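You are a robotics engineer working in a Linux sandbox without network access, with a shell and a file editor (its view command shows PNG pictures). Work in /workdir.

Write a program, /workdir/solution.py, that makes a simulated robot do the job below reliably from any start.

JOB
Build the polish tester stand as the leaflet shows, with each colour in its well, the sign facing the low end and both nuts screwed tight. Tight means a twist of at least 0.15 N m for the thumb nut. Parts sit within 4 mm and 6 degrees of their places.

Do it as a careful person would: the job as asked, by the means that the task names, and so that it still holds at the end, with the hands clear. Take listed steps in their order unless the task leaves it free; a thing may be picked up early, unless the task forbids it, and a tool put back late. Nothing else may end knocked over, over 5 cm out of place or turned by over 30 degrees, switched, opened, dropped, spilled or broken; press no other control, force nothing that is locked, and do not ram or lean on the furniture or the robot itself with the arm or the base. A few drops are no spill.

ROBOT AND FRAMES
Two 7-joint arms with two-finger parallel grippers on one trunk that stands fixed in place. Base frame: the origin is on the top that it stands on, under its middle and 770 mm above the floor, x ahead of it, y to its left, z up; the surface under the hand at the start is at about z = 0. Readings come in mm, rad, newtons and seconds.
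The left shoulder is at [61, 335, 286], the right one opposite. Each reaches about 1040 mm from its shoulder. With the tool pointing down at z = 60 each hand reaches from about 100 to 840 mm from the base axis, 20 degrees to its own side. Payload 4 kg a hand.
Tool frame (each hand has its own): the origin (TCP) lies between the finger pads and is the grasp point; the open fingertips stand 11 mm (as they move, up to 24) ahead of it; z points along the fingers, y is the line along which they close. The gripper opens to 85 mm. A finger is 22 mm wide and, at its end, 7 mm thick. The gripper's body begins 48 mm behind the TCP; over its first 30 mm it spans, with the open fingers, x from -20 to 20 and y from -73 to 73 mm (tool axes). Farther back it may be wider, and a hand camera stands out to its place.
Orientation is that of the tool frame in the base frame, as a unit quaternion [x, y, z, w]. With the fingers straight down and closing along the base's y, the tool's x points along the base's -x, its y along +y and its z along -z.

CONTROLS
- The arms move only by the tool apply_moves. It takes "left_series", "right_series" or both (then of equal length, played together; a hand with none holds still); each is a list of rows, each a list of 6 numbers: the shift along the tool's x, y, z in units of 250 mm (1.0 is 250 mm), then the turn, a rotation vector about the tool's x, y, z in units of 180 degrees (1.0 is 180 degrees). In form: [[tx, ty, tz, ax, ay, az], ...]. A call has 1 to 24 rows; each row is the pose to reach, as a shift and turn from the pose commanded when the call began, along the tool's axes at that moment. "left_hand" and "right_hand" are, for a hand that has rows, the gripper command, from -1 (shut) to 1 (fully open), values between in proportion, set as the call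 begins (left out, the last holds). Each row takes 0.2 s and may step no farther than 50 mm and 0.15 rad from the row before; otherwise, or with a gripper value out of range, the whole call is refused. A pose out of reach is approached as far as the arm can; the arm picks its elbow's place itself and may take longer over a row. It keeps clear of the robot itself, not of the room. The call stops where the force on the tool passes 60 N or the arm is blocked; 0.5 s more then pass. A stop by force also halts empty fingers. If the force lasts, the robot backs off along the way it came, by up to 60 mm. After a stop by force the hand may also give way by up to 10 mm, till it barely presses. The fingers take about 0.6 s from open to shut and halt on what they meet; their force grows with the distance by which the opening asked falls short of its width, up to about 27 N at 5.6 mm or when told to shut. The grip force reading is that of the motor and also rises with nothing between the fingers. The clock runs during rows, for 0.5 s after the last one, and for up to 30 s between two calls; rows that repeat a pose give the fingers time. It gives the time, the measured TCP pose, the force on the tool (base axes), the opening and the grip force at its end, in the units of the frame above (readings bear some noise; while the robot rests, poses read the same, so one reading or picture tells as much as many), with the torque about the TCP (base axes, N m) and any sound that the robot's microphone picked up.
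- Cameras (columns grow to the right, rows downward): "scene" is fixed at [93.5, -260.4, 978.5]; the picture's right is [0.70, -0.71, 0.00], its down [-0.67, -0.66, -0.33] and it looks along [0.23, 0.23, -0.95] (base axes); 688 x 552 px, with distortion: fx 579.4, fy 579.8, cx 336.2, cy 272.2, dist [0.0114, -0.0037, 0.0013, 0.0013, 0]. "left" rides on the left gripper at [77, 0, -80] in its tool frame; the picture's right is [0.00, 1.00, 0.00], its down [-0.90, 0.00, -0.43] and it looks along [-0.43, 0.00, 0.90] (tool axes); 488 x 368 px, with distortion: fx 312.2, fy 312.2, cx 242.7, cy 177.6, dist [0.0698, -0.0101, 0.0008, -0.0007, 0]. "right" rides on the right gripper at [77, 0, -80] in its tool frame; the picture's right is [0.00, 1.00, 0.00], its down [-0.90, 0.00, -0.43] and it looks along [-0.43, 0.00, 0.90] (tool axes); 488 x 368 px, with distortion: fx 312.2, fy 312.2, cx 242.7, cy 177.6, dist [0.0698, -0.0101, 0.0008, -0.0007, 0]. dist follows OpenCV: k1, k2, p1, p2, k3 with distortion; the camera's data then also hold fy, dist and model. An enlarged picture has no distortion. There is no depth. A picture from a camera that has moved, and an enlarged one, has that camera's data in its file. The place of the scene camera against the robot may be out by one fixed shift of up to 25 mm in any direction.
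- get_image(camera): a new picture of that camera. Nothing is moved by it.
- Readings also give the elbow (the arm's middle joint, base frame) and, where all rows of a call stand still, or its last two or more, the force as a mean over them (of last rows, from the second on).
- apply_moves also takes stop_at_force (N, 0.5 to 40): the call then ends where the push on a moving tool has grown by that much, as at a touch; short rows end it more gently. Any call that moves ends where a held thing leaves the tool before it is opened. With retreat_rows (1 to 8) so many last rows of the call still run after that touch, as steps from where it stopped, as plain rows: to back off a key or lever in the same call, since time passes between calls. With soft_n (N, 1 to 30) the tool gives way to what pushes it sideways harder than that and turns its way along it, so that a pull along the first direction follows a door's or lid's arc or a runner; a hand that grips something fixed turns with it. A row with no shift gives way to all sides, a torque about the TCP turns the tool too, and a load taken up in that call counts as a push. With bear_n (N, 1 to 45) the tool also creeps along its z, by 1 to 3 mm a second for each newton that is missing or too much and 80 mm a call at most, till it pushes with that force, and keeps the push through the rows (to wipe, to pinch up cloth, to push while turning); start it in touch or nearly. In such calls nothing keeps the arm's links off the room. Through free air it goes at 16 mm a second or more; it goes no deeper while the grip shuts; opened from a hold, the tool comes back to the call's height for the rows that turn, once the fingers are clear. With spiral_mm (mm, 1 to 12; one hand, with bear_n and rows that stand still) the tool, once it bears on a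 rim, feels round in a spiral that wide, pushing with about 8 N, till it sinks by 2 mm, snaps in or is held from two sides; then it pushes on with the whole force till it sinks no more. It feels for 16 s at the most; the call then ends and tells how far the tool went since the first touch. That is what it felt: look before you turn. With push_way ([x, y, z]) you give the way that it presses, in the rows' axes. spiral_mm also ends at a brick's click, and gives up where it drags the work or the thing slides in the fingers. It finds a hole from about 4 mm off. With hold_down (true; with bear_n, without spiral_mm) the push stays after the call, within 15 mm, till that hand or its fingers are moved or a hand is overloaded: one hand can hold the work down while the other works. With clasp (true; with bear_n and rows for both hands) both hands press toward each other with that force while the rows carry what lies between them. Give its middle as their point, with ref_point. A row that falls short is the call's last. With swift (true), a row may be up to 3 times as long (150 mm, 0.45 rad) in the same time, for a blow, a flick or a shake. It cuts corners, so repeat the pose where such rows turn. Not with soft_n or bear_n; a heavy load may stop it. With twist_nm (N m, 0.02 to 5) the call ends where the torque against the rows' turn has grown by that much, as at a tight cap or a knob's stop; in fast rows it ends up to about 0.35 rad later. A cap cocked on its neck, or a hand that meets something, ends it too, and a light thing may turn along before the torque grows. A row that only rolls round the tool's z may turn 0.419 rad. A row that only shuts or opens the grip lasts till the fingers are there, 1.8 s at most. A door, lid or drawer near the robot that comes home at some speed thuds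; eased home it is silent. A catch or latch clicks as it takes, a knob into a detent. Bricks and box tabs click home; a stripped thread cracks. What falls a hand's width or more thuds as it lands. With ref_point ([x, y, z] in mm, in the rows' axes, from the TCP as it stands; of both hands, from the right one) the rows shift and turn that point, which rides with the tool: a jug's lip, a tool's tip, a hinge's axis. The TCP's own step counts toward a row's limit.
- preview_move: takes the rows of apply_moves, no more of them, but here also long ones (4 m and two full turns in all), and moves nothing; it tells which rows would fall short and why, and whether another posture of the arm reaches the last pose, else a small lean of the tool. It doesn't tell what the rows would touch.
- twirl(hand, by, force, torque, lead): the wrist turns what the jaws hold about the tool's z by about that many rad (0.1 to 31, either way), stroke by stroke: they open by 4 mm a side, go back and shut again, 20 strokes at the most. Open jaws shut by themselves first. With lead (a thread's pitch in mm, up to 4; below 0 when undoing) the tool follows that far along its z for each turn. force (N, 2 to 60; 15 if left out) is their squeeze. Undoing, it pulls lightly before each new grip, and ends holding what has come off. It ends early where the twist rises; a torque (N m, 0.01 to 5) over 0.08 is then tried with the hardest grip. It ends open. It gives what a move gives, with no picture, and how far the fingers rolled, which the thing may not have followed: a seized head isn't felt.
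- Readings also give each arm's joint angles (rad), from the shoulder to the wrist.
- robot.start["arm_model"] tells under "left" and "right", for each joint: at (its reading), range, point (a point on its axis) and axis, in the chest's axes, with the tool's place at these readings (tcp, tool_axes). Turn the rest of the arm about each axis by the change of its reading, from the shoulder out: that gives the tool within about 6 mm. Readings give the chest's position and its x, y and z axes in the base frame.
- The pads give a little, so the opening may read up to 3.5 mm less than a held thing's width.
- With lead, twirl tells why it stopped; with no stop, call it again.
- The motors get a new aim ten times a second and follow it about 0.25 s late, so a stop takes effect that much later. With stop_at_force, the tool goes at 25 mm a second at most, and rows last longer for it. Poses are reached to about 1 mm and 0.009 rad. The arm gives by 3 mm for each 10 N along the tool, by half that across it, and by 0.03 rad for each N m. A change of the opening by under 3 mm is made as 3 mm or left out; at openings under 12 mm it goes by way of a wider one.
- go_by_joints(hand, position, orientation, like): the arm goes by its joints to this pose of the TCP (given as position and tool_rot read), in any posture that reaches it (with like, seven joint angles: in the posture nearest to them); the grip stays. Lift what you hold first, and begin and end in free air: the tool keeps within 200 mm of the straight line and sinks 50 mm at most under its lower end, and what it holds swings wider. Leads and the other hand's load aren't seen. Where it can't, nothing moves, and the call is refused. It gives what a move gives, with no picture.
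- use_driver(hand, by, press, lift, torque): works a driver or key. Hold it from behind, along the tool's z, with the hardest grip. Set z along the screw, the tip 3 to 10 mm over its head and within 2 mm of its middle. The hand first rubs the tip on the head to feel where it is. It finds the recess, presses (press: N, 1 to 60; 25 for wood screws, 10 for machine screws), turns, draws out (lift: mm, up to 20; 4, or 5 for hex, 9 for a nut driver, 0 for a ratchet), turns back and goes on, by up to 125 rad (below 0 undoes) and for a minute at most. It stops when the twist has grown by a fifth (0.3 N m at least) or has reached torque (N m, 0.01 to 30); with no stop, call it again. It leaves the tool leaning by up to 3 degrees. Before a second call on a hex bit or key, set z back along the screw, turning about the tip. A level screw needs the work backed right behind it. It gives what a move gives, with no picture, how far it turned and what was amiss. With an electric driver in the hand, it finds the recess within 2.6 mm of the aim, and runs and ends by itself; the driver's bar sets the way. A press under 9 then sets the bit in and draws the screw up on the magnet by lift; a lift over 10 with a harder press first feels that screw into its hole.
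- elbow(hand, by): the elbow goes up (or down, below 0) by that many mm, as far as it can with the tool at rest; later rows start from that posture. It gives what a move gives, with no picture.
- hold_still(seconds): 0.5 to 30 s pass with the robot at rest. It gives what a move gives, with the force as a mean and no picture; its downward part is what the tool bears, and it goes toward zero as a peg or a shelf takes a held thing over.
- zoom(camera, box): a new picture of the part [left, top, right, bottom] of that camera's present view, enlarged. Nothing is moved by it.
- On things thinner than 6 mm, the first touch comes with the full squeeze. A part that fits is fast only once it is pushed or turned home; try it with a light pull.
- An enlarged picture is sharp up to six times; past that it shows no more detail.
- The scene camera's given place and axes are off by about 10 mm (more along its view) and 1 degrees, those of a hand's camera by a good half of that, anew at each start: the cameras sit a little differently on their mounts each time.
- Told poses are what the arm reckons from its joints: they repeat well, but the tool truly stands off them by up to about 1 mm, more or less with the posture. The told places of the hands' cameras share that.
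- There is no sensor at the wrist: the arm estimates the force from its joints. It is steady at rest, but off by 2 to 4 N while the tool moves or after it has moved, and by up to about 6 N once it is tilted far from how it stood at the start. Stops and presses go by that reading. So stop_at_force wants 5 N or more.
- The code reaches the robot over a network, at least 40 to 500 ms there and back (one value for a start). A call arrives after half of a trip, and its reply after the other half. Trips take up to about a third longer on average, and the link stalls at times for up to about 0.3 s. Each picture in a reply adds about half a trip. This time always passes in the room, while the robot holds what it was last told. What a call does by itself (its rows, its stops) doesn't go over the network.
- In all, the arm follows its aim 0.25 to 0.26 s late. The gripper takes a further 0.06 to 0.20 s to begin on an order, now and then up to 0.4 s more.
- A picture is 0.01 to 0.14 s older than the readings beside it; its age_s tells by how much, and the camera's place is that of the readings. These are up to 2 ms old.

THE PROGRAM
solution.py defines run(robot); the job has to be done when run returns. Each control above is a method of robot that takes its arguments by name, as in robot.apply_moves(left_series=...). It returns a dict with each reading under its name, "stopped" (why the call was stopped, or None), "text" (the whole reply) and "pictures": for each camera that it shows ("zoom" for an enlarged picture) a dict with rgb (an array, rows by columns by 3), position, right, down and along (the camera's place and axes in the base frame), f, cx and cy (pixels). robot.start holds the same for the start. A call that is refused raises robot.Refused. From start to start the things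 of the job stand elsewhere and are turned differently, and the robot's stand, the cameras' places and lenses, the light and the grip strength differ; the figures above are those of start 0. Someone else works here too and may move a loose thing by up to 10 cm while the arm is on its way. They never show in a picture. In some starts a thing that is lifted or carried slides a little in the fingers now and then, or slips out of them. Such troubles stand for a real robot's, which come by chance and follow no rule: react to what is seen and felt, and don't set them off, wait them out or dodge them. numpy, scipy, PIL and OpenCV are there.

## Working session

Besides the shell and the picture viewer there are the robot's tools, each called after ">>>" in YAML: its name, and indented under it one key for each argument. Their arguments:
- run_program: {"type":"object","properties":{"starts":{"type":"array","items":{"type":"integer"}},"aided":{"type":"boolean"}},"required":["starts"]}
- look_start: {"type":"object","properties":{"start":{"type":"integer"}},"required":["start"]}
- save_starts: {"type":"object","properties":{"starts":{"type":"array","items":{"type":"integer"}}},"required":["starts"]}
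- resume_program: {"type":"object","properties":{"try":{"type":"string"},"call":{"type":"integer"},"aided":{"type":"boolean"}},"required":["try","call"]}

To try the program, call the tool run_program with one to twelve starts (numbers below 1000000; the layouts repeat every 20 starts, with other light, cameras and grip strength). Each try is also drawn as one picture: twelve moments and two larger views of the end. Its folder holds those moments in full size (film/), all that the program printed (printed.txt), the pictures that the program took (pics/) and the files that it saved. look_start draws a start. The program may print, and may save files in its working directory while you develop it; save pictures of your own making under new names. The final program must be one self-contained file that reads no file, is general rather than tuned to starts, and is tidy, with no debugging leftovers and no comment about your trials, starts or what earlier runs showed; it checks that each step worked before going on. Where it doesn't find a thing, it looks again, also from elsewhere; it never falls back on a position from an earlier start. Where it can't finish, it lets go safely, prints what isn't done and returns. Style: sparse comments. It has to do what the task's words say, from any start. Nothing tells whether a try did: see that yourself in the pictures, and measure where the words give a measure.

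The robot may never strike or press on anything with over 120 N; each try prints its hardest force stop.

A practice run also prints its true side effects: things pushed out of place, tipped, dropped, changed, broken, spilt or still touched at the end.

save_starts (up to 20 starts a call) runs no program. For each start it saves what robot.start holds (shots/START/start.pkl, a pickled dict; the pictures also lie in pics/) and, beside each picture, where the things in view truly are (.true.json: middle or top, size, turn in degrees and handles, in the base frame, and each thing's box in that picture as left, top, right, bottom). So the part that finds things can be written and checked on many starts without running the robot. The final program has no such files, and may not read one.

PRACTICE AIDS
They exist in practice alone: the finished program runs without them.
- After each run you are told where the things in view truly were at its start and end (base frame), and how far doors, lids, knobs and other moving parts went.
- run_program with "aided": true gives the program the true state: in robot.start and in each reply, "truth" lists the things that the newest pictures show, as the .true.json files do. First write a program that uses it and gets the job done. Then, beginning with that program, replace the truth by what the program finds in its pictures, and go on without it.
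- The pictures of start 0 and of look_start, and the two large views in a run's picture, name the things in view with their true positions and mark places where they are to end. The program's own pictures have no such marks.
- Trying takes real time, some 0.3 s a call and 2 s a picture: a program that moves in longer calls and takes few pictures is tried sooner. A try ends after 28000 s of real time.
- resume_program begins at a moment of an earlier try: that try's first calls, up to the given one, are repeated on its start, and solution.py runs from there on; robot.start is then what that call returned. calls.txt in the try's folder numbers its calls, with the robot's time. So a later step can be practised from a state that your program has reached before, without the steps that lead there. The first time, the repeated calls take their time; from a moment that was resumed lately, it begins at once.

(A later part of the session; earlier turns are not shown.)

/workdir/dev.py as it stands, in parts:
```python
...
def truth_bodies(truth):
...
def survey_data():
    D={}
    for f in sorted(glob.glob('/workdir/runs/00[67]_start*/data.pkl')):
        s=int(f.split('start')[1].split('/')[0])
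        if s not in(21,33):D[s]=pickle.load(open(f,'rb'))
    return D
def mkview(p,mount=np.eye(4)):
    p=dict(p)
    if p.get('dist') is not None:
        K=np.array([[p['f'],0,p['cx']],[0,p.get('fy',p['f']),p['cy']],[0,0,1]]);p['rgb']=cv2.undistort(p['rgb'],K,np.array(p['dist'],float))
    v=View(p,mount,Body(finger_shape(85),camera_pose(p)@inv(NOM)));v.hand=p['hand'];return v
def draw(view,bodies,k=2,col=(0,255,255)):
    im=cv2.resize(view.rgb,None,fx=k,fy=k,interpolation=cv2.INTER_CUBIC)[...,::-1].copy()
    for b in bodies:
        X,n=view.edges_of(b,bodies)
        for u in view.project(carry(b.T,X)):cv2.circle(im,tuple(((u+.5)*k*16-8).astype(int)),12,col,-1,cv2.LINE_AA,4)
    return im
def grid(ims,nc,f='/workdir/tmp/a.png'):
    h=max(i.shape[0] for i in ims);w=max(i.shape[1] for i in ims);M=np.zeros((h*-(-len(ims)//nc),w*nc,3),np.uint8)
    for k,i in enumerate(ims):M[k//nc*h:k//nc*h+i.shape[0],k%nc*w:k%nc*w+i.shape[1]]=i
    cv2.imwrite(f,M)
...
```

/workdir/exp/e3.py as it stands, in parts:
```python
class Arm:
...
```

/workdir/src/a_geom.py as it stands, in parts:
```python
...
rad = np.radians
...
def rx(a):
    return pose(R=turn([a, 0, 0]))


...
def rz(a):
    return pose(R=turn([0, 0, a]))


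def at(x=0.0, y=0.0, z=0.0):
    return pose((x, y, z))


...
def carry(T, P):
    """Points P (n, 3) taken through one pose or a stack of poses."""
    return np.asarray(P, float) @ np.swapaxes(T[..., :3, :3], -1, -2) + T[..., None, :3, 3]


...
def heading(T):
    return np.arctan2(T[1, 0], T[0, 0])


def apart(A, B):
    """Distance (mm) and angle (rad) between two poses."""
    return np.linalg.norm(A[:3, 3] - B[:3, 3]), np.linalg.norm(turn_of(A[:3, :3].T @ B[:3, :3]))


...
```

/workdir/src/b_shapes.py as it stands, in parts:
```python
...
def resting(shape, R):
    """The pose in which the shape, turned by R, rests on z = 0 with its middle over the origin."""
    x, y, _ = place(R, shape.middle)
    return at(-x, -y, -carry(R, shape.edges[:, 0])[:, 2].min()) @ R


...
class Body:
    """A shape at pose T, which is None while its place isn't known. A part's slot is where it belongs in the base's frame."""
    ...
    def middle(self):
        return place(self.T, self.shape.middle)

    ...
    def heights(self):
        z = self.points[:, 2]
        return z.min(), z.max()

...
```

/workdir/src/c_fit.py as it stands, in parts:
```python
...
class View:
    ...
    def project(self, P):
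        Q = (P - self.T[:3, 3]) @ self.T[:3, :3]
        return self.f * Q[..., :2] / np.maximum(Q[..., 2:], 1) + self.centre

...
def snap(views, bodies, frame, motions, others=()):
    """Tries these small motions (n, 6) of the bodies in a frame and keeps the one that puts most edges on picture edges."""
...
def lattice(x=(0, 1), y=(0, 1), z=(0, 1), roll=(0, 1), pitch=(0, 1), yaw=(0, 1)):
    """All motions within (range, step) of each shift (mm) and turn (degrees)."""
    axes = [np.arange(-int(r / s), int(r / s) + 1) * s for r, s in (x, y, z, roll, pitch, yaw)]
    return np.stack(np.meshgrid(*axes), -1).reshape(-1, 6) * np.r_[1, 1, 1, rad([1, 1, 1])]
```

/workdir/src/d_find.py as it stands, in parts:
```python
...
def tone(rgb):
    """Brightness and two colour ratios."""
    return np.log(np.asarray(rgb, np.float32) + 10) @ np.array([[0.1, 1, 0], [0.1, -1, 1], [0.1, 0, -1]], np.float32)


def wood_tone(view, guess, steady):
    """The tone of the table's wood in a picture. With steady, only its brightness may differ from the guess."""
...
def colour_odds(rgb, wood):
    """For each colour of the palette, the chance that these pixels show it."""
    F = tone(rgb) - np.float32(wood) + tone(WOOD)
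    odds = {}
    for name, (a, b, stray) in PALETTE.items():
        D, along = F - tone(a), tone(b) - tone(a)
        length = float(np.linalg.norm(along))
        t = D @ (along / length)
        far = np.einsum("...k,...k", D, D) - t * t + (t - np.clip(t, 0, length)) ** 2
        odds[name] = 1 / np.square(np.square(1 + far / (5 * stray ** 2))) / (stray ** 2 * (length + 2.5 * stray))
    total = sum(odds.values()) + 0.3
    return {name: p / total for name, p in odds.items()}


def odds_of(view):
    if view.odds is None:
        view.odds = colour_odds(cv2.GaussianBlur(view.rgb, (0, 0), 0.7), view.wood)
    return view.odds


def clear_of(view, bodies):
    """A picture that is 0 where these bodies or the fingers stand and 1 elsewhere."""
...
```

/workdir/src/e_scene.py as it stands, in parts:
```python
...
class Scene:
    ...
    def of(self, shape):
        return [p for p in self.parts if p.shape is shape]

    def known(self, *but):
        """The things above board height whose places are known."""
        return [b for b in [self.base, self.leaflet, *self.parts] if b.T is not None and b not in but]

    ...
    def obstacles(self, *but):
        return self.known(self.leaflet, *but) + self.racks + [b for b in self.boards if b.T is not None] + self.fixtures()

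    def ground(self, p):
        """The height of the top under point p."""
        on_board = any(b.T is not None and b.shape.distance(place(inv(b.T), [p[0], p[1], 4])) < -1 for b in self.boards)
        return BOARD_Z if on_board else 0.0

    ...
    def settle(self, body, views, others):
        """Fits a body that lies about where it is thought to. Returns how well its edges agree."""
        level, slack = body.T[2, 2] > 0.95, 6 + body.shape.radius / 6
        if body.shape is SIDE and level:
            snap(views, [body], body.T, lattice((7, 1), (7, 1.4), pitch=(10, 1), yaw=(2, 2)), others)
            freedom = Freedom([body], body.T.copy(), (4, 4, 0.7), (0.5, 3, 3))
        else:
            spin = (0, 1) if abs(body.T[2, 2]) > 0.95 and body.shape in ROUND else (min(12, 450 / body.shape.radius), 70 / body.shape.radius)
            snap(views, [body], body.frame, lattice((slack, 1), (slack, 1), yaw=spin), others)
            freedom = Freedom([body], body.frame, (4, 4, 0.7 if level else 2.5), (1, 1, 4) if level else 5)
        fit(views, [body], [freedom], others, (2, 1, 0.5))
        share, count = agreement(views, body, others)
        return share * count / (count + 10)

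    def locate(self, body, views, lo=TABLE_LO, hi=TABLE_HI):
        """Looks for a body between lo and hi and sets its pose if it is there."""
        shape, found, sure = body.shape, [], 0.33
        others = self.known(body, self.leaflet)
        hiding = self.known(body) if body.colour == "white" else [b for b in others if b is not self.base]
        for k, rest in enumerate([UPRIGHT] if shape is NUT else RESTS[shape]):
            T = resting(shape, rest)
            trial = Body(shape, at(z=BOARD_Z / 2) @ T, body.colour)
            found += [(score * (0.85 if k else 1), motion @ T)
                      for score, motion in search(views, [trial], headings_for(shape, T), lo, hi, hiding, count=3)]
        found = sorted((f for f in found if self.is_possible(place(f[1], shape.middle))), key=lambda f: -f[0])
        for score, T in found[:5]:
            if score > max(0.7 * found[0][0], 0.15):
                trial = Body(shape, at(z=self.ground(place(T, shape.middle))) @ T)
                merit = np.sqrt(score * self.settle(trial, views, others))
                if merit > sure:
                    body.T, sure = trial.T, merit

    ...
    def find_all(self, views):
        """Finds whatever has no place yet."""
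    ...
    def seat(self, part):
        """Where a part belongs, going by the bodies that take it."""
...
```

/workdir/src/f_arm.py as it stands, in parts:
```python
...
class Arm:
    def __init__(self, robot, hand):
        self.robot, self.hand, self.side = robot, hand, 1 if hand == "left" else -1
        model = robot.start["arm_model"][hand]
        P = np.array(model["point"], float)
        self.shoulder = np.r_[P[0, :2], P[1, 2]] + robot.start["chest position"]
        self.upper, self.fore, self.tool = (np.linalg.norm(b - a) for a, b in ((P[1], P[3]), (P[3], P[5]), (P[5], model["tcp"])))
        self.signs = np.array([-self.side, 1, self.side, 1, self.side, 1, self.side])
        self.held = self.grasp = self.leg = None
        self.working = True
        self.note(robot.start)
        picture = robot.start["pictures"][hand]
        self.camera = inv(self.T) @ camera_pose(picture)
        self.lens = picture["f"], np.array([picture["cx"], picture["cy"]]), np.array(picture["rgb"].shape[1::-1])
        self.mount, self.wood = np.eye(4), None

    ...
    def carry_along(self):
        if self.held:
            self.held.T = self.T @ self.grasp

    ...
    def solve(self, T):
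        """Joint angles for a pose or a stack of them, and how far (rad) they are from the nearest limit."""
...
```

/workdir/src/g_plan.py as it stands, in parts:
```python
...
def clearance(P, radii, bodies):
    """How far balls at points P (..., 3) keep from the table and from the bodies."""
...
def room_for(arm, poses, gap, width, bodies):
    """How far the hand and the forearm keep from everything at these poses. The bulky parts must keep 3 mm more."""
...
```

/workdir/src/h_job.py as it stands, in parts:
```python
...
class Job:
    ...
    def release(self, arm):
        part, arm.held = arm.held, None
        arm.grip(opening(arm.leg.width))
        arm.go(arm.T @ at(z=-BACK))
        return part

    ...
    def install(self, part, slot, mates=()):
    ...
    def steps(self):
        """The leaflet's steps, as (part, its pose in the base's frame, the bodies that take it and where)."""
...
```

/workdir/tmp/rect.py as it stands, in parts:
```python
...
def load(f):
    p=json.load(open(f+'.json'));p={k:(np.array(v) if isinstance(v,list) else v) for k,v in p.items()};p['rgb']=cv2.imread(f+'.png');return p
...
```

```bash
        if min(map(len, used)) < 2:
            return False
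        mounts = [Freedom(views, [v.told for v in views], (4, 4, 10), 0.4) for views in used]
        jitter = [Freedom([v], v.told, 0.4, 0.08) for views in used for v in views]
        lying = Freedom([base], base.T, (20, 20, 0.3), (0.05, 0.05, 5))
        for trust in (100, 10, 1):
            adjust(pairs, [*mounts, lying, *jitter], trust=trust)
        for arm, mount in zip(self.arms, mounts):
            arm.mount = pose(mount.moved[:3], turn(mount.moved[3:])) @ arm.mount
        for view in wide + close:
            view.T = view.told @ view.arm.mount
        front, back = (np.mean([gold_strip(v, base.T @ rz(a)) for v in close]) for a in (0, np.pi))
        base.T = base.T @ rz(np.pi * (back > front))
        return agreement(close, base, within=1.0)[0] > 0.45 and abs(front - back) > 0.04

    def seek(self, part):
        """Looks for a part where it was last, then all over the table."""
        scene, (x, y, _) = self.scene, self.scene.base.middle
        places = [] if part.last is None else [(*np.clip(part.last[:2], (180, -480), (520, 480)), 0)]
        for target in places + [(x, y, 0), (310, y - 290, 0), (310, y + 270, 0), (200, 0, 0), (500, y - 250, 0), (500, y + 250, 0)]:
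            arm = self.nearer(np.array(target))
            views = [self.behold(arm, target, 470, along=(0, s / 5, -1), twist=s * QUARTER, aim=-0.1) for s in (arm.side, -arm.side)]
            scene.update(views[0])
            if part.T is None:
                scene.locate(part, views)
            if part.T is not None:
                return
        raise Unfinished(f"the {part.name} wasn't found")

    def find_stand(self, arm):
        for twist in (None, -arm.side * QUARTER, arm.side * QUARTER):
            if self.scene.follow_stand(self.behold(arm, self.scene.base.middle, 480, twist=twist)):
                return
        raise Setback("the stand isn't where it was")

    def read_sign(self, sign):
        """Looks at the sign's faces till it has seen the lettering, and turns its frame to suit."""
        faces = [sign.T, sign.T @ rz(np.pi)]
        for k in 2 * sorted((0, 1), key=lambda k: faces[k][0, 1] + 3 * faces[k][2, 1]):
            arm = self.nearer(sign.middle)
            view = self.behold(arm, sign.middle, 330, sign.points, along=0.6 * faces[k][:3, 1] - UP, aim=-0.05)
            trial = Body(SIGN, faces[k])
            if self.scene.settle(trial, [view], self.scene.known(sign, self.scene.leaflet)) < 0.3:
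                sign.forget()
                raise Setback("it isn't where it was")
            if place(inv(trial.T), view.T[:3, 3])[1] < -40 and lettering(view, trial.T) > 35:
                sign.T = trial.T
                return
        raise Setback("its lettering wasn't seen")

    # ---- taking and leaving

    def choose(self, part):
        scene, shape = self.scene, part.shape
        allowed = (lambda G: G[:, 2, 2] < -0.999) if shape is NUT else None
        way = lambda spots: plan(self.arms, shape, part.T, scene.seat(part), spots, scene.obstacles(part), allowed)
        leg = way([]) or way(scene.spots_for(part))
        if leg is None:
            part.forget()
            raise Setback("there is no way to take it")
        return leg

    def take(self, part):
        scene, shape = self.scene, part.shape
        if part.T is None:
            self.seek(part)
        if shape is SIGN:
            self.read_sign(part)
        leg = self.choose(part)
        arm, before = leg.arm, part.T
        far = self.behold(arm, part.middle, 330, twist=arm.solve(leg.start @ leg.G)[0][6])
        scene.update(far)
        if part.T is None or scene.settle(part, [far], scene.known(part, scene.leaflet)) < 0.2:
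            part.T = before
            part.forget()
            raise Setback("it isn't where it was")
        if np.linalg.norm(part.middle - place(before, shape.middle)) > 25:
            raise Setback("it has been moved")
        leg = self.choose(part)
        arm, gap = leg.arm, opening(leg.width)
        self.travel(arm, leg.start @ leg.G @ at(z=-BACK), gap)
        if scene.study(part, [far, arm.look(part.points)]) < 0.35:
            part.forget()
            raise Setback("it doesn't look as expected")
        T = nearest_twin(shape, part.T, leg.start)
        tool = T @ leg.G
        if apart(T, leg.start)[1] > 0.25 or room_for(arm, stations(tool), gap, leg.width, scene.obstacles(part)) < 0:
            raise Setback("it lies otherwise than it seemed")
        arm.go(tool @ at(z=-BACK * 0.75))
        if arm.feel(tool, 9.0):
            raise Setback("the fingers met something")
        arm.grip(0)
        if abs(arm.gap - leg.width) > 4:
            arm.grip(gap)
            raise Setback(f"the fingers shut to {arm.gap:.0f} mm")
        arm.held, arm.grasp, arm.leg = part, inv(leg.G), leg
        arm.go(at(z=30) @ arm.T)
        return arm

    def fit_load(self, arm, view):
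        """Finds how the held part sits between the fingers. Returns how well its edges agree."""
        part, others = arm.held, self.scene.known(arm.held, self.scene.leaflet)
        pads = arm.T @ at(z=8)
        share = agreement([view], part, others, 0.8)[0]
        trial = Body(part.shape, part.T)
        snap([view], [trial], pads, lattice(x=(8, 1), z=(12, 1.5), pitch=(14, min(2.0, 70 / part.shape.radius))), others)
        snap([view], [trial], pads, lattice(x=(3, 0.5), y=(1.5, 0.5), z=(3, 1), pitch=(1.5, 0.5)), others)
        if agreement([view], trial, others, 0.8)[0] > share + 0.05:
            part.T = trial.T
        fit([view], [part], [Freedom([part], pads, (1.5, 0.7, 1.0), (0.5, 1.5, 0.5))], others, (2, 1, 0.6, 0.5))
        arm.grasp = inv(arm.T) @ part.T
        return agreement([view], part, others)[0]

    def can_leave(self, arm, T):
        """Whether the arm can set its load down at pose T and get away."""
        tool = T @ inv(arm.grasp)
        poses, width = stations(tool), arm.leg.width
        return arm.solve(poses[:3])[1].min() > -0.03 and room_for(arm, poses, opening(width), width, self.scene.obstacles(arm.held)) > -0.5

    def release(self, arm):
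        part, arm.held = arm.held, None
        arm.grip(opening(arm.leg.width))
        arm.go(arm.T @ at(z=-BACK))
        return part

    def put_down(self, arm):
        """Leaves the held part on a free spot."""
        scene, part = self.scene, arm.held
        spots = [arm.leg.end] if arm.leg.end is not None else []
        spots += [twin for T in scene.spots_for(part) for twin in twins(part.shape, T)]
        T = next((T for T in spots if self.can_leave(arm, T)), None)
        if T is None:
            raise Unfinished(f"there is nowhere to put the {part.name} down")
        arm.leg.end = None
        self.travel(arm, self.aloft(arm, T @ inv(arm.grasp)))
        view = arm.look()
        self.fit_load(arm, view)
        scene.update(view, part)
        if not self.can_leave(arm, T) or clearance(carry(T, part.shape.skin), 0, scene.known(part)) < 5:
            raise Setback("the spot isn't free")
        self.travel(arm, at(z=12) @ T @ inv(arm.grasp))
        arm.feel(at(z=-2) @ T @ inv(arm.grasp), 6.0, 1.5)
        if part.T[2, 3] - T[2, 3] > 5:
            raise Setback("it met something on its way down")
        self.release(arm)
        part.T = T
        if scene.settle(part, [arm.look(part.points, 25.0)], scene.known(part, scene.leaflet)) < 0.3:
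            part.forget()

    # ---- fitting parts

    def aim(self, arm):
        """Fits the held part and the stand in one close picture."""
        part = arm.held
        view = arm.look(np.r_[part.points, carry(self.scene.seat(part), part.shape.edges[:, 0])], 22.0)
        load = self.fit_load(arm, view)
        stand = self.scene.fit_stand([view], 4.0)
        if load < 0.3 or (stand is not None and stand < 0.3):
            raise Setback("the close picture doesn't look as expected")

    def insert(self, arm):
        scene, part, leg = self.scene, arm.held, arm.leg
        entry = ENTRY[part.shape] + 20 * (part.shape is TRAY and part.slot[1, 3] < 0)
        seat = lambda: nearest_twin(part.shape, scene.seat(part), leg.end)
        above = lambda z: at(z=z) @ seat() @ inv(arm.grasp)
        self.travel(arm, self.aloft(arm, above(entry)))
        view = arm.look()
        self.fit_load(arm, view)
        if not scene.follow_stand(view):
            self.find_stand(arm)
        scene.update(view, part)
        if self.can_leave(arm, seat()):
            self.travel(arm, above(entry + 14))
            for nudge in ((0, 0), (0, 0), (0.7, 0), (-0.7, 0), (0, 0.9), (0, -0.9)):
                self.aim(arm)
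                shift = at(*scene.base.T[:3, :2] @ nudge)
                arm.go(shift @ above(entry + 6))
                arm.go(shift @ above(entry + 4))
                arm.feel(shift @ above(-3), 7.0, 2.0)
                short = part.T[2, 3] - seat()[2, 3]
                if short < (entry + 1.5 if part.shape is NUT else 2.5):
                    return
                arm.go(at(z=entry + 12 - short) @ arm.T)
        leg.final, leg.end = False, None
        raise Setback("it doesn't go in from this grip")

    def screw(self, arm):
        """Turns the nut till it is tight."""
        part, arm.held = arm.held, None
        for _ in range(6):
            reply = arm.note(self.robot.twirl(hand=arm.hand, by=31, force=15, torque=TIGHT, lead=PITCH))
            if reply["stopped"]:
                break
        arm.go(arm.T @ at(z=-BACK))
        return part

    def confirm(self, arm, part):
        """Checks in a close picture that a part sits in its place, and counts it to the stand."""
        scene = self.scene
        part.T = scene.seat(part)
        view = arm.look(part.points, 22.0)
        scene.stand.append(part)
        scene.fit_stand([view], 4.0)
        if agreement([view], part, scene.known(part, scene.leaflet), 0.8)[0] < 0.35:
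            scene.stand.remove(part)
            raise Setback("it doesn't sit in its place")

    def withdraw(self):
        for arm in self.arms:
            if arm.working and arm.lowest(arm.T) < self.ceiling(arm) - 20:
                arm.play(paced([arm.T, at(z=25) @ arm.T if arm.held else arm.T @ at(z=-25)], 20, 0.1))

    def install(self, part, slot, mates=()):
        part.slot, part.mates = slot, mates
        for _ in range(10):
            try:
                arm = next((arm for arm in self.arms if arm.held), None) or self.take(part)
                if not arm.leg.final:
                    self.put_down(arm)
                    continue
                self.insert(arm)
                self.confirm(arm, self.screw(arm) if part.shape is NUT else self.release(arm))
                return
            except Setback as why:
                print(f"{part.name}: {why}")
                self.withdraw()
        raise Unfinished(f"the {part.name} couldn't be fitted")

    def steps(self):
        """The leaflet's steps, as (part, its pose in the base's frame, the bodies that take it and where)."""
        scene = self.scene
        sides, trays, testers = scene.of(SIDE), scene.of(TRAY), {p.colour: p for p in scene.of(BOTTLE)}
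        both = [(side, np.array([x, 0, 0])) for side, x in zip(sides, (-SPAN, SPAN))]
        steps = [(side, at(p[0], 0, FLOOR_Z), []) for side, p in both]
        steps += [(scene.of(BRACE)[0], at(0, NOTCH_Y, FLOOR_Z + NOTCH_Z - 8), both)]
        steps += [(tray, at(0, y, FLOOR_Z + z), both) for tray, y, z in zip(trays, PEG_Y, STEP_Z)]
        steps += [(testers[colour], at(x, y, FLOOR_Z + z + WELL_Z), [(tray, np.zeros(3))])
                  for row, tray, y, z in zip(COLOURS, trays, PEG_Y, STEP_Z) for colour, x in zip(row, WELLS)]
        steps += [(scene.of(SIGN)[0], at(0, POST_Y, FLOOR_Z + POST_Z), both)]
        steps += [(nut, at(p[0], POST_Y, FLOOR_Z + POST_Z + 8), [(side, np.zeros(3))]) for nut, (side, p) in zip(scene.of(NUT), both)]
        return steps

    def build(self):
        if self.scene.base.T is None:
            self.survey()
        for part, slot, mates in self.steps():
            if part not in self.scene.stand:
                self.install(part, slot, mates)


def run(robot):
    job = Job(robot)
    try:
        job.build()
    except (Unfinished, Setback) as why:
        print("Not done:", why)
    for arm in job.arms:
        if arm.working:
            job.park(arm)
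E
cat > tmp/t5.py <<'E'
exec(open('dev.py').read())
D=survey_data();M=pickle.load(open('tmp/mounts.pkl','rb'))
class A:pass
for s in D:
    P,tr=D[s];TB=truth_bodies(tr);B=[b for b in TB if b.shape is BASE][0]
    j=Job.__new__(Job);j.scene=Scene();j.arms=[A(),A()]
    for a in j.arms:a.mount=np.eye(4);a.wood=None
    V=[mkview(p) for p in P[:10]];t=time.time()
    for v in V:
        v.arm=j.arms[v.hand=='right'];v.wood=wood_tone(v,tone(WOOD) if v.arm.wood is None else v.arm.wood,v.arm.wood is not None)
        if v.arm.wood is None:v.arm.wood=v.wood
    j.scene.base.T=search(V[:2],[Body(BASE,UPRIGHT,'brown')],headings_for(BASE,UPRIGHT),(100,-300),(520,300),count=1)[0][1]
    d0=apart(nearest_twin(BASE,j.scene.base.T,B.T),B.T)
    n=[int(sight_base(v,j.scene.base.T) is not None) for v in V]
    ok=j.calibrate(V[:4],V[4:]);b=j.scene.base
    d=apart(b.T,B.T)
    print(s,'%.1fs'%(time.time()-t),ok,''.join(map(str,n)),'%.0f %.0f -> %.1f %.1f'%(d0[0],np.degrees(d0[1]),d[0],np.degrees(d[1])),'mount diff',[round(apart(a.mount,M[s][h])[0],1) for a,h in zip(j.arms,HANDS)],'gold',[round(np.mean([gold_strip(v,b.T@rz(a)) for v in V[4:]]),3) for a in(0,np.pi)],'%.2f'%agreement(V[4:],b,within=1.)[0],end=' ')
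    j.scene.find_all(V[:4]);out=[]
    for b in j.scene.parts:
        c=[x for x in TB if x.shape is b.shape and (b.shape is not BOTTLE or b.colour in x.name)]
        e=min([np.linalg.norm(x.middle-b.middle) for x in c],default=-1) if b.T is not None else 999
        if e>2.5:out.append('%s!%d'%(b.name[:3],e))
    if len(P)>12:
        S=j.scene.of(SIGN)[0];v=mkview(P[12],j.arms[0].mount);q=j.scene.settle(S,[v],[])
        T=S.T if place(inv(S.T),v.T[:3,3])[1]<0 else S.T@rz(np.pi);St=[b for b in TB if b.shape is SIGN][0]
        out.append('sign %.2f front=%d y=%d let=%d'%(q,T[:3,0]@St.T[:3,0]>0,place(inv(T),v.T[:3,3])[1],lettering(v,T)))
    print(*out)
E
python3 tmp/t5.py 2>&1 | sed 's/np.float64//g'
```

```text
0 1.7s True 1100111111 11 0 -> 0.8 0.0 mount diff [(3.0), (0.1)] gold [(0.426), (0.065)] 0.88 nut!6
16 1.6s True 1110111111 7 1 -> 0.2 0.1 mount diff [(0.2), (2.5)] gold [(0.361), (0.023)] 0.86 ora!9 pur!2 bra!2
5 1.6s True 1110111111 12 2 -> 1.1 0.4 mount diff [(1.2), (2.2)] gold [(0.285), (0.036)] 0.53 sig!49 red!2 ora!3 gre!4 blu!2 nut!2
6 1.7s True 0101111111 5 0 -> 0.8 0.0 mount diff [(1.3), (0.1)] gold [(0.486), (0.075)] 0.92 sig!4 sid!2 sid!2 nut!999
23 1.6s True 0101111111 4 0 -> 1.5 0.3 mount diff [(0.8), (0.1)] gold [(0.404), (0.064)] 0.72 ora!6 sid!2 nut!2 nut!3 sign 0.89 front=1 y=-111 let=179
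24 1.6s True 1101111111 8 1 -> 0.5 0.3 mount diff [(0.0), (0.0)] gold [(0.488), (0.061)] 0.80 sid!3 sid!3 sign 0.86 front=0 y=-110 let=-2
28 1.8s True 1010111111 9 3 -> 1.5 0.4 mount diff [(2.0), (2.7)] gold [(0.283), (0.022)] 0.67 blu!9 sid!2 sid!2 sign 0.84 front=1 y=-118 let=163
29 1.7s True 1101111111 8 8 -> 0.8 0.1 mount diff [(0.1), (1.0)] gold [(0.362), (0.049)] 0.83 red!2 gre!3 nut!2 sign 0.87 front=1 y=-116 let=168
30 1.7s True 1110111111 7 0 -> 0.8 0.5 mount diff [(0.1), (0.8)] gold [(0.444), (0.065)] 0.86 tra!7 sid!2 bra!2 sign 0.83 front=1 y=-67 let=148
32 1.6s True 1110111111 6 0 -> 1.6 0.1 mount diff [(0.1), (0.4)] gold [(0.533), (0.069)] 0.83 bra!3 sign 0.80 front=0 y=-43 let=-13
35 1.7s True 0101111111 9 0 -> 0.5 0.4 mount diff [(0.3), (0.2)] gold [(0.246), (0.016)] 0.85 nut!3 sign 0.78 front=0 y=-119 let=0
37 1.7s True 1110111111 5 0 -> 0.1 0.2 mount diff [(0.1), (0.4)] gold [(0.442), (0.052)] 0.69 bra!2 nut!6 sign 0.81 front=1 y=-13 let=59
38 1.6s True 0100111111 15 1 -> 0.9 0.5 mount diff [(0.5), (0.3)] gold [(0.277), (0.026)] 0.86 sign 0.87 front=0 y=-130 let=0
39 1.6s True 1101111111 11 2 -> 0.7 0.4 mount diff [(0.3), (0.1)] gold [(0.411), (0.065)] 0.79 ora!3 blu!2 pur!5 nut!2 nut!6 sign 0.91 front=0 y=-118 let=-1
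```

```bash
cd /workdir; cat > tmp/t6.py <<'E'
exec(open('dev.py').read())
D=survey_data();M=pickle.load(open('tmp/mounts.pkl','rb'));ims=[]
for s,name in [(5,'sign'),(16,'orange tester'),(28,'blue tester'),(30,'tray')]:
    V=[mkview(p,M[s][p['hand']]) for p in D[s][0][:4]];TB=truth_bodies(D[s][1][:4])
    for v in V:v.wood=wood_tone(v,tone(WOOD),False)
    sc=Scene();sc.base.T=[b for b in TB if b.shape is BASE][0].T;sc.find_all(V)
    def err(b):return min(np.linalg.norm(x.middle-b.middle) for x in TB if x.shape is b.shape)
    b=max([b for b in sc.parts if b.name==name],key=err);t=min([x for x in TB if x.shape is b.shape],key=lambda x:np.linalg.norm(x.middle-b.middle))
    print(s,b.middle,t.middle,sc.ground(t.middle))
    n=0
    for v in V:
        u=v.project(t.middle[None])[0].astype(int)
        if 20<u[0]<470 and 20<u[1]<350 and n<2:
            im=np.pad(draw(v,[b],3),((200,200),(200,200),(0,0)));ims.append(im[u[1]*3+50:u[1]*3+350,u[0]*3+50:u[0]*3+350]);n+=1
grid(ims,4)
E
python3 tmp/t6.py
```

```text
5 [451.31 287.86  35.92] [464. 334.  36.] 8.0
16 [ 236.12 -148.88   36.06] [ 237. -152.   44.] 8.0
28 [ 184.81 -157.29   44.45] [ 187. -160.   44.] 8.0
30 [180.69 286.69   8.78] [182. 286.  16.] 0.0
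```

View /workdir/tmp/a.png

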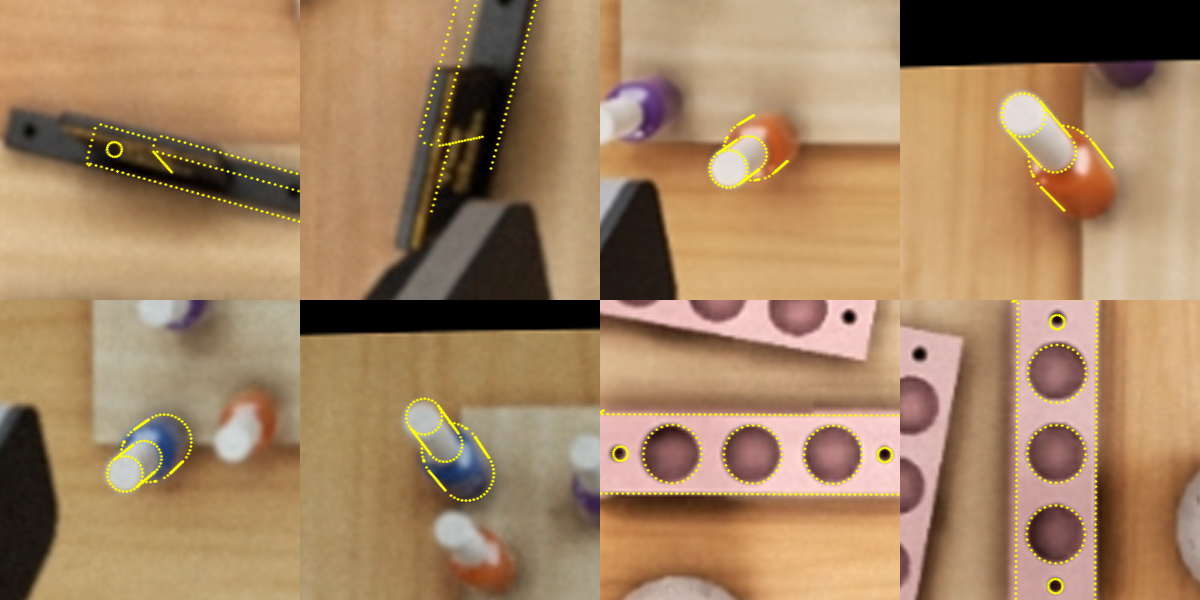

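```bash
cd /workdir; cat > tmp/t7.py <<'E'
exec(open('dev.py').read())
D=survey_data();M=pickle.load(open('tmp/mounts.pkl','rb'));ims=[]
s=5
V=[mkview(p,M[s][p['hand']]) for p in D[s][0][:4]];TB=truth_bodies(D[s][1][:4])
for v in V:v.wood=wood_tone(v,tone(WOOD),False)
sc=Scene();sc.base.T=[b for b in TB if b.shape is BASE][0].T
o=Scene.settle
def w(self,b,v,ot):
    m=b.middle;r=o(self,b,v,ot)
    if b.shape is SIGN:print(m,b.T[2],b.middle,r)
    return r
Scene.settle=w
sc.find_all(V)
t=[b for b in TB if b.shape is SIGN][0];print(sc.settle(t,V,[]),sc.leaflet.middle,np.degrees(heading(sc.leaflet.T)))
for v in V[0],V[2]:ims+=[draw(v,sc.known(),1),cv2.cvtColor((odds_of(v)['black']*clear_of(v,sc.known(*sc.of(SIGN)))*255).astype(np.uint8),cv2.COLOR_GRAY2BGR)]
grid(ims,2)
E
python3 tmp/t7.py
```

```text
[452. 284.  36.] [ 0.02 -0.02  1.    7.93] [451.31 287.86  35.92] 0.341174896260211
[472. 364.  36.] [ 0.01 -0.01  1.    8.11] [473.29 381.55  36.11] 0.3118317279979686
[480.   328.     8.11] [-0.    0.97 -0.23 14.51] [467.99 333.25   8.04] 0.4090349955957254
[464. 334.  36.] [0.   0.01 1.   8.  ] [463.77 333.54  36.  ] 0.6881060425628748
0.6881060425628748 [633.05  49.2  132.87] -92.3439872102592
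```

View /workdir/tmp/a.png

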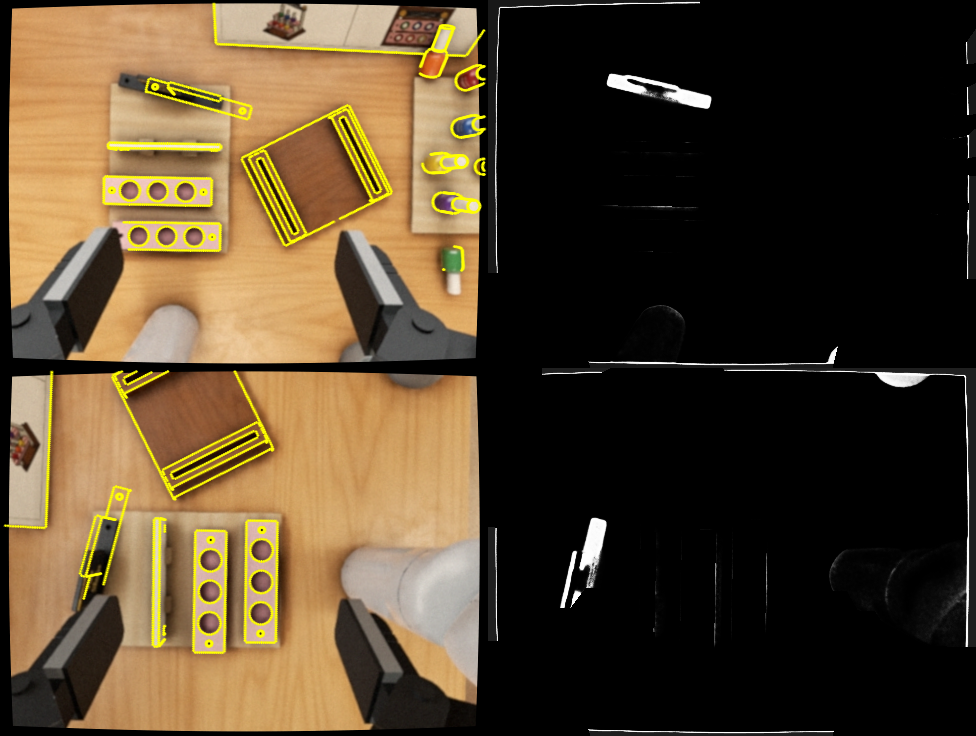

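```bash
cd /workdir; python3 - <<'E'
s=open('src/d_find.py').read()
s=s.replace('''    total = sum(odds.values()) + 0.3
''','''    odds["black"] += 3 * np.clip((tone((55, 55, 55))[0] - F[..., 0]) / 0.1, 0, 1)
    total = sum(odds.values()) + 0.3
''')
open('src/d_find.py','w').write(s)
s=open('src/e_scene.py').read()
s=s.replace("[p[0], p[1], 4])) < -1 for b","[p[0], p[1], 4])) < 3 for b")
s=s.replace('''                merit = np.sqrt(score * self.settle(trial, views, others))
''','''                if shape in (TRAY, SIGN, BRACE):
                    snap(views, [trial], trial.T, lattice((50, 1.5), (5, 1.2), (5, 1.2) if abs(T[2, 2]) < 0.5 else (0, 1)), others)
                merit = np.sqrt(score * self.settle(trial, views, others))
''')
s=s.replace("(1, 1, 4) if level else 5)","(1.5, 1.5, 4) if level else 5)")
open('src/e_scene.py','w').write(s)
E
python3 tmp/t5.py 2>&1 | sed 's/np.float64//g; s/mount diff.*gold \[[^]]*\]//'; python3 tmp/t7.py
cat > tmp/fake.py <<'E'
# kinematic stand-in: no pictures, truth poses; checks planning, reach and clearances
exec(open('dev.py').read())
import json
def layout(s):
    st=pickle.load(open('shots/%d/start.pkl'%s,'rb'))
    tr=[json.load(open(f)) for f in glob.glob('shots/%d/pics/*.true.json'%s)];tr=[t if isinstance(t,list) else t['things'] for t in tr]
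    return st,truth_bodies(tr),[t for l in tr for t in l if t['name']=='leaflet'][0]
class Fake:
    class Refused(Exception):pass
    def __init__(s,st):s.start=st;s.t=0
def sim(s,verbose=False):
    st,TB,L=layout(s);R=Fake(st);job=Job(R);sc=job.scene;log=[];worst={}
    sc.base.T=[b for b in TB if b.shape is BASE][0].T
    sc.leaflet.T=at(*L['centre'][:2])@rz(rad(L['yaw']))@resting(LEAFLET,rx(rad(55)))
    used=[]
    for p in sc.parts:
        c=[x for x in TB if x.shape is p.shape and x not in used and (p.shape is not BOTTLE or p.colour in x.name)]
        if c:p.T=c[0].T;used.append(c[0]);lo=p.heights[0];p.T=at(z=(8 if lo>4 else 0)-lo)@p.T
        else:log.append('no '+p.name)
    br=sc.of(BRACE)[0];T=br.T if br.T[1,0]<0 else br.T@rz(np.pi);sc.boards[0].T=T@at(0,-34,-8);sc.racks=[Body(RACKS[BRACE],T)]
    S=sorted([p for p in sc.of(SIDE) if p.T is not None],key=lambda p:-p.T[1,3]);sc.boards[1].T=S[0].T@at(-40,-40,-8);sc.racks+=[Body(RACKS[SIDE],p.T) for p in S]
    def play(a,rows,gap=None,**o):
        if gap is not None:a.gap=gap if gap>0 else job.w
        R.t+=.7+.2*len(rows)*(1.0 if 'stop_at_force' not in o else 1)
        for T in rows:
            d,w=apart(a.T,T);k=3 if o.get('swift') else 1
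            if d>50*k or w>.15*k:log.append('step %d %.2f'%(d,w))
            a.T=T;j,sl=a.solve(T)
            if abs(j[6]-a.joints[6])>1 and R.t>9:log.append('jump %s %s'%(job.cur,a.hand))
            a.joints=j;a.carry_along()
            if sl<-.03 and R.t>9:worst[job.cur+' reach']=min(worst.get(job.cur+' reach',0),round(sl,2))
            r=room_for(a,[T],a.gap,a.gap,sc.obstacles(a.held,job.part))
            if a.held:r=min(r,clearance(carry(a.held.T,a.held.shape.skin),0,sc.known(a.held))-(0 if 'stop_at_force' not in o else -5))
            if r<0:worst[job.cur+' hit']=min(worst.get(job.cur+' hit',0),round(r))
    Arm.play=play;Arm.look=lambda *a,**k:None;Arm.lift_elbow=lambda a:None
    for n,v in dict(update=None,settle=1,study=1,follow_stand=True,fit_stand=1).items():setattr(Scene,n,lambda *a,v=v,**k:v)
    Job.fit_load=lambda *a:1;Job.read_sign=lambda *a:None
    def confirm(j,a,p):p.T=sc.seat(p);sc.stand.append(p)
    Job.confirm=confirm;Job.screw=lambda j,a:j.release(a)
    def choose(p,o=job.choose):
        t=time.time();l=o(p);job.w=l.width;job.n+=1
        if job.n%2==0:
            a=np.degrees(np.arccos(np.clip(-np.array([(l.start@l.G)[2,2],(l.end@l.G)[2,2]]),-1,1))).round()
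            if verbose or a.max()>16 or not l.final or time.time()-t>1:log.append('%s:%s w%d %d/%d%s %.1fs'%(p.name[:4],l.arm.hand[0],l.width,*a,'' if l.final else '*',time.time()-t))
        return l
    job.choose=choose;job.n=0
    for p,slot,m in job.steps():
        job.cur=p.name[:4];job.part=p
        if p.T is None:p.T=sc.base.T@slot;p.slot=slot;sc.stand.append(p);continue
        try:job.install(p,slot,m)
        except Exception as e:
            log.append('FAIL %s %r'%(p.name,e));p.T=sc.base.T@slot;sc.stand.append(p)
            for a in job.arms:a.held=None
            if verbose:import traceback;traceback.print_exc()
    print(s,'t=%d'%R.t,' | '.join(log),worst)
if __name__=='__main__':
    for s in map(int,sys.argv[1:]) if sys.argv[1:] else range(20):sim(s,len(sys.argv)==2)
E
time python3 tmp/fake.py 0 2>&1 | sed 's/np.float64//g' | tail -40 | cut -c1-1500
```

```text
0 2.1s True 1100111111 11 0 -> 0.8 0.0  0.88 nut!6
16 1.8s True 1110111111 7 1 -> 0.2 0.1  0.87 pur!2 bra!2
5 1.9s True 1110111111 12 2 -> 1.1 0.4  0.53 red!2 ora!3 gre!4 blu!2 nut!3
6 1.9s True 0101111111 5 0 -> 0.8 0.0  0.92 sig!3 sid!2 sid!2 nut!999
23 1.9s True 1101111111 8 0 -> 1.3 0.1  0.71 ora!5 nut!2 nut!2 sign 0.89 front=1 y=-111 let=179
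24 1.9s True 1101111111 8 1 -> 0.5 0.3  0.80 sid!3 sid!3 sign 0.75 front=0 y=-120 let=-2
28 1.9s False 1010111111 9 0 -> 3.2 0.3  0.30 tra!3 tra!3 sig!452 gre!2 blu!2 sid!3 sid!3 bra!4 nut!2 sign 0.00 front=0 y=-136 let=0
29 1.9s True 0101111111 8 8 -> 0.6 0.1  0.80 red!3 ora!2 gre!3 pur!3 sid!3 sid!3 nut!3 nut!7 sign 0.87 front=1 y=-115 let=168
30 1.9s True 1110111111 7 0 -> 0.8 0.5  0.86 sid!2 bra!2 sign 0.83 front=1 y=-67 let=148
32 1.9s True 1110111111 6 0 -> 1.6 0.1  0.83 bra!3 sign 0.80 front=0 y=-43 let=-13
35 1.8s True 0101111111 9 0 -> 0.5 0.4  0.85 nut!3 sign 0.78 front=0 y=-120 let=0
37 2.0s True 1110111111 5 0 -> 0.1 0.2  0.69 bra!2 nut!6 sign 0.81 front=1 y=-13 let=59
38 2.0s True 0100111111 15 1 -> 0.9 0.5  0.86 sign 0.86 front=0 y=-130 let=0
39 1.9s True 1101111111 11 2 -> 0.7 0.4  0.79 ora!3 blu!2 pur!5 nut!2 nut!6 sign 0.91 front=0 y=-118 let=-1
[462.83 333.05  36.  ] [-0.   -0.01  1.    8.09] [463.69 333.51  36.09] 0.6876182979033177
[464.2  331.91  36.  ] [ 0.   -0.01  1.    8.07] [463.66 333.5   36.06] 0.6869011724976233
[477.02 332.61  11.69] [ 0.    0.97 -0.25 17.31] [467.05 333.19  10.39] 0.4132240683238649
[478.21 330.25   5.21] [-0.01 -0.98 -0.18  7.5 ] [469.97 333.86   2.55] 0.413334715864039
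[464. 334.  36.] [0.   0.01 1.   8.02] [463.76 333.52  36.02] 0.6958637208564026
0.6958637208564026 [633.05  49.2  132.87] -92.3439872102592
Traceback (most recent call last):
  File "/workdir/tmp/fake.py", line 50, in sim
    try:job.install(p,slot,m)
        ~~~~~~~~~~~^^^^^^^^^^
  File "/workdir/src/h_job.py", line 352, in install
    arm = next((arm for arm in self.arms if arm.held), None) or self.take(part)
                                                                ~~~~~~~~~^^^^^^
  File "/workdir/src/h_job.py", line 201, in take
    self.seek(part)
    ~~~~~~~~~^^^^^^
  File "/workdir/src/h_job.py", line 160, in seek
    scene.locate(part, views)
    ~~~~~~~~~~~~^^^^^^^^^^^^^
  File "/workdir/src/e_scene.py", line 84, in locate
    for score, motion in search(views, [trial], headings_for(shape, T), lo, hi, hiding, count=3)]
                         ~~~~~~^^^^^^^^^^^^^^^^^^^^^^^^^^^^^^^^^^^^^^^^^^^^^^^^^^^^^^^^^^^^^^^^^
  File "/workdir/src/d_find.py", line 123, in search
    evidence = Evidence(views, np.asarray(lo) - pad * cell, np.asarray(hi) + pad * cell, cell, known)
  File "/workdir/src/d_find.py", line 68, in __init__
    self.masks = [clear_of(v, known) for v in views]
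                  ~~~~~~~~^^^^^^^^^^
  File "/workdir/src/d_find.py", line 54, in clear_of
    mask = np.ones(view.rgb.shape[:2], np.uint8)
                   ^^^^^^^^
AttributeError: 'NoneType' object has no attribute 'rgb'
blue tester: there is no way to take it
0 t=426 side:r w10 0/0 0.0s | side:r w10 0/0 0.0s | brac:r w8 15/15 0.1s | tray:r w44 0/0 0.1s | tray:r w44 0/0 0.1s | red :r w18 0/0 0.2s | oran:l w18 0/0 0.1s | yell:l w18 0/0 0.1s | gree:l w18 0/0 0.1s | FAIL blue tester AttributeError("'NoneType' object has no attribute 'rgb'") | purp:l w18 0/0 0.1s | sign:l w8 0/0 0.0s | nut:l w25 0/0 0.1s | nut:l w25 45/45* 1.4s | nut:l w25 30/60* 0.4s | nut:l w25 0/0 0.1s {'red  hit': -2, 'oran hit': -2, 'yell hit': -2, 'gree hit': -2, 'purp hit': -2}
real	0m10.404s
user	0m10.512s
sys	0m0.096s
```

```bash
cd /workdir; ls runs/007_start23 runs/007_start23/film; python3 - <<'E'
import cv2,glob
f=sorted(glob.glob('/workdir/runs/007_start23/*.png'));print(f)
im=cv2.imread(f[0]);print(im.shape);cv2.imwrite('/workdir/tmp/a.png',cv2.resize(im,None,fx=.6,fy=.6,interpolation=cv2.INTER_AREA))
E
```

```text
runs/007_start23:
calls.txt
data.pkl
film
film.png
log.txt
pics
printed.txt
solution.py

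runs/007_start23/film:
00_0s.png
01_6s.png
02_6s.png
03_17s.png
04_27s.png
05_27s.png
06_32s.png
07_32s.png
08_40s.png
09_48s.png
10_48s.png
11_49s.png
['/workdir/runs/007_start23/film.png']
(1000, 1280, 3)
```

View /workdir/tmp/a.png

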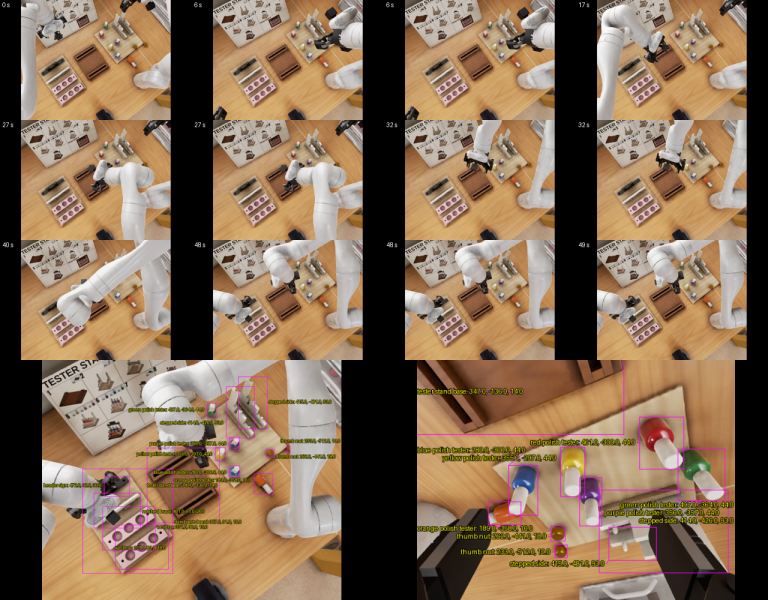

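```bash
cd /workdir; cat > tmp/t8.py <<'E'
exec(open('dev.py').read())
ims=[]
for s in (0,3,4,11,17,18):
    p=pickle.load(open('shots/%d/start.pkl'%s,'rb'))['pictures']['scene'];print(s,np.round(p['position']))
    p=dict(p,hand='left');v=mkview(p);im=v.rgb[...,::-1].copy()
    for z in (0,100,200,300,400,500,600):
        u=v.project(np.array([[0,0,z]]))[0].astype(int);cv2.circle(im,tuple(u),2,(0,255,255),-1);cv2.putText(im,str(z//100),tuple(u),0,.4,(0,255,0))
    for x in (-100,0,100,200):
      for y in (-200,-100,0,100):
        u=v.project(np.array([[x,y,0]]))[0].astype(int);cv2.drawMarker(im,tuple(u),(255,0,255),0,5)
    u=v.project(np.array([[0,0,0]]))[0].astype(int);ims.append(np.pad(im,((200,200),(200,200),(0,0)))[u[1]+30:u[1]+350,u[0]:u[0]+400])
grid(ims,3)
E
python3 tmp/t8.py
```

```text
0 [  94. -260.  978.]
3 [216.  26. 964.]
4 [   5.  137. 1294.]
11 [ -65.  112. 1346.]
17 [  68.   53. 1011.]
18 [  65. -130. 1000.]
```

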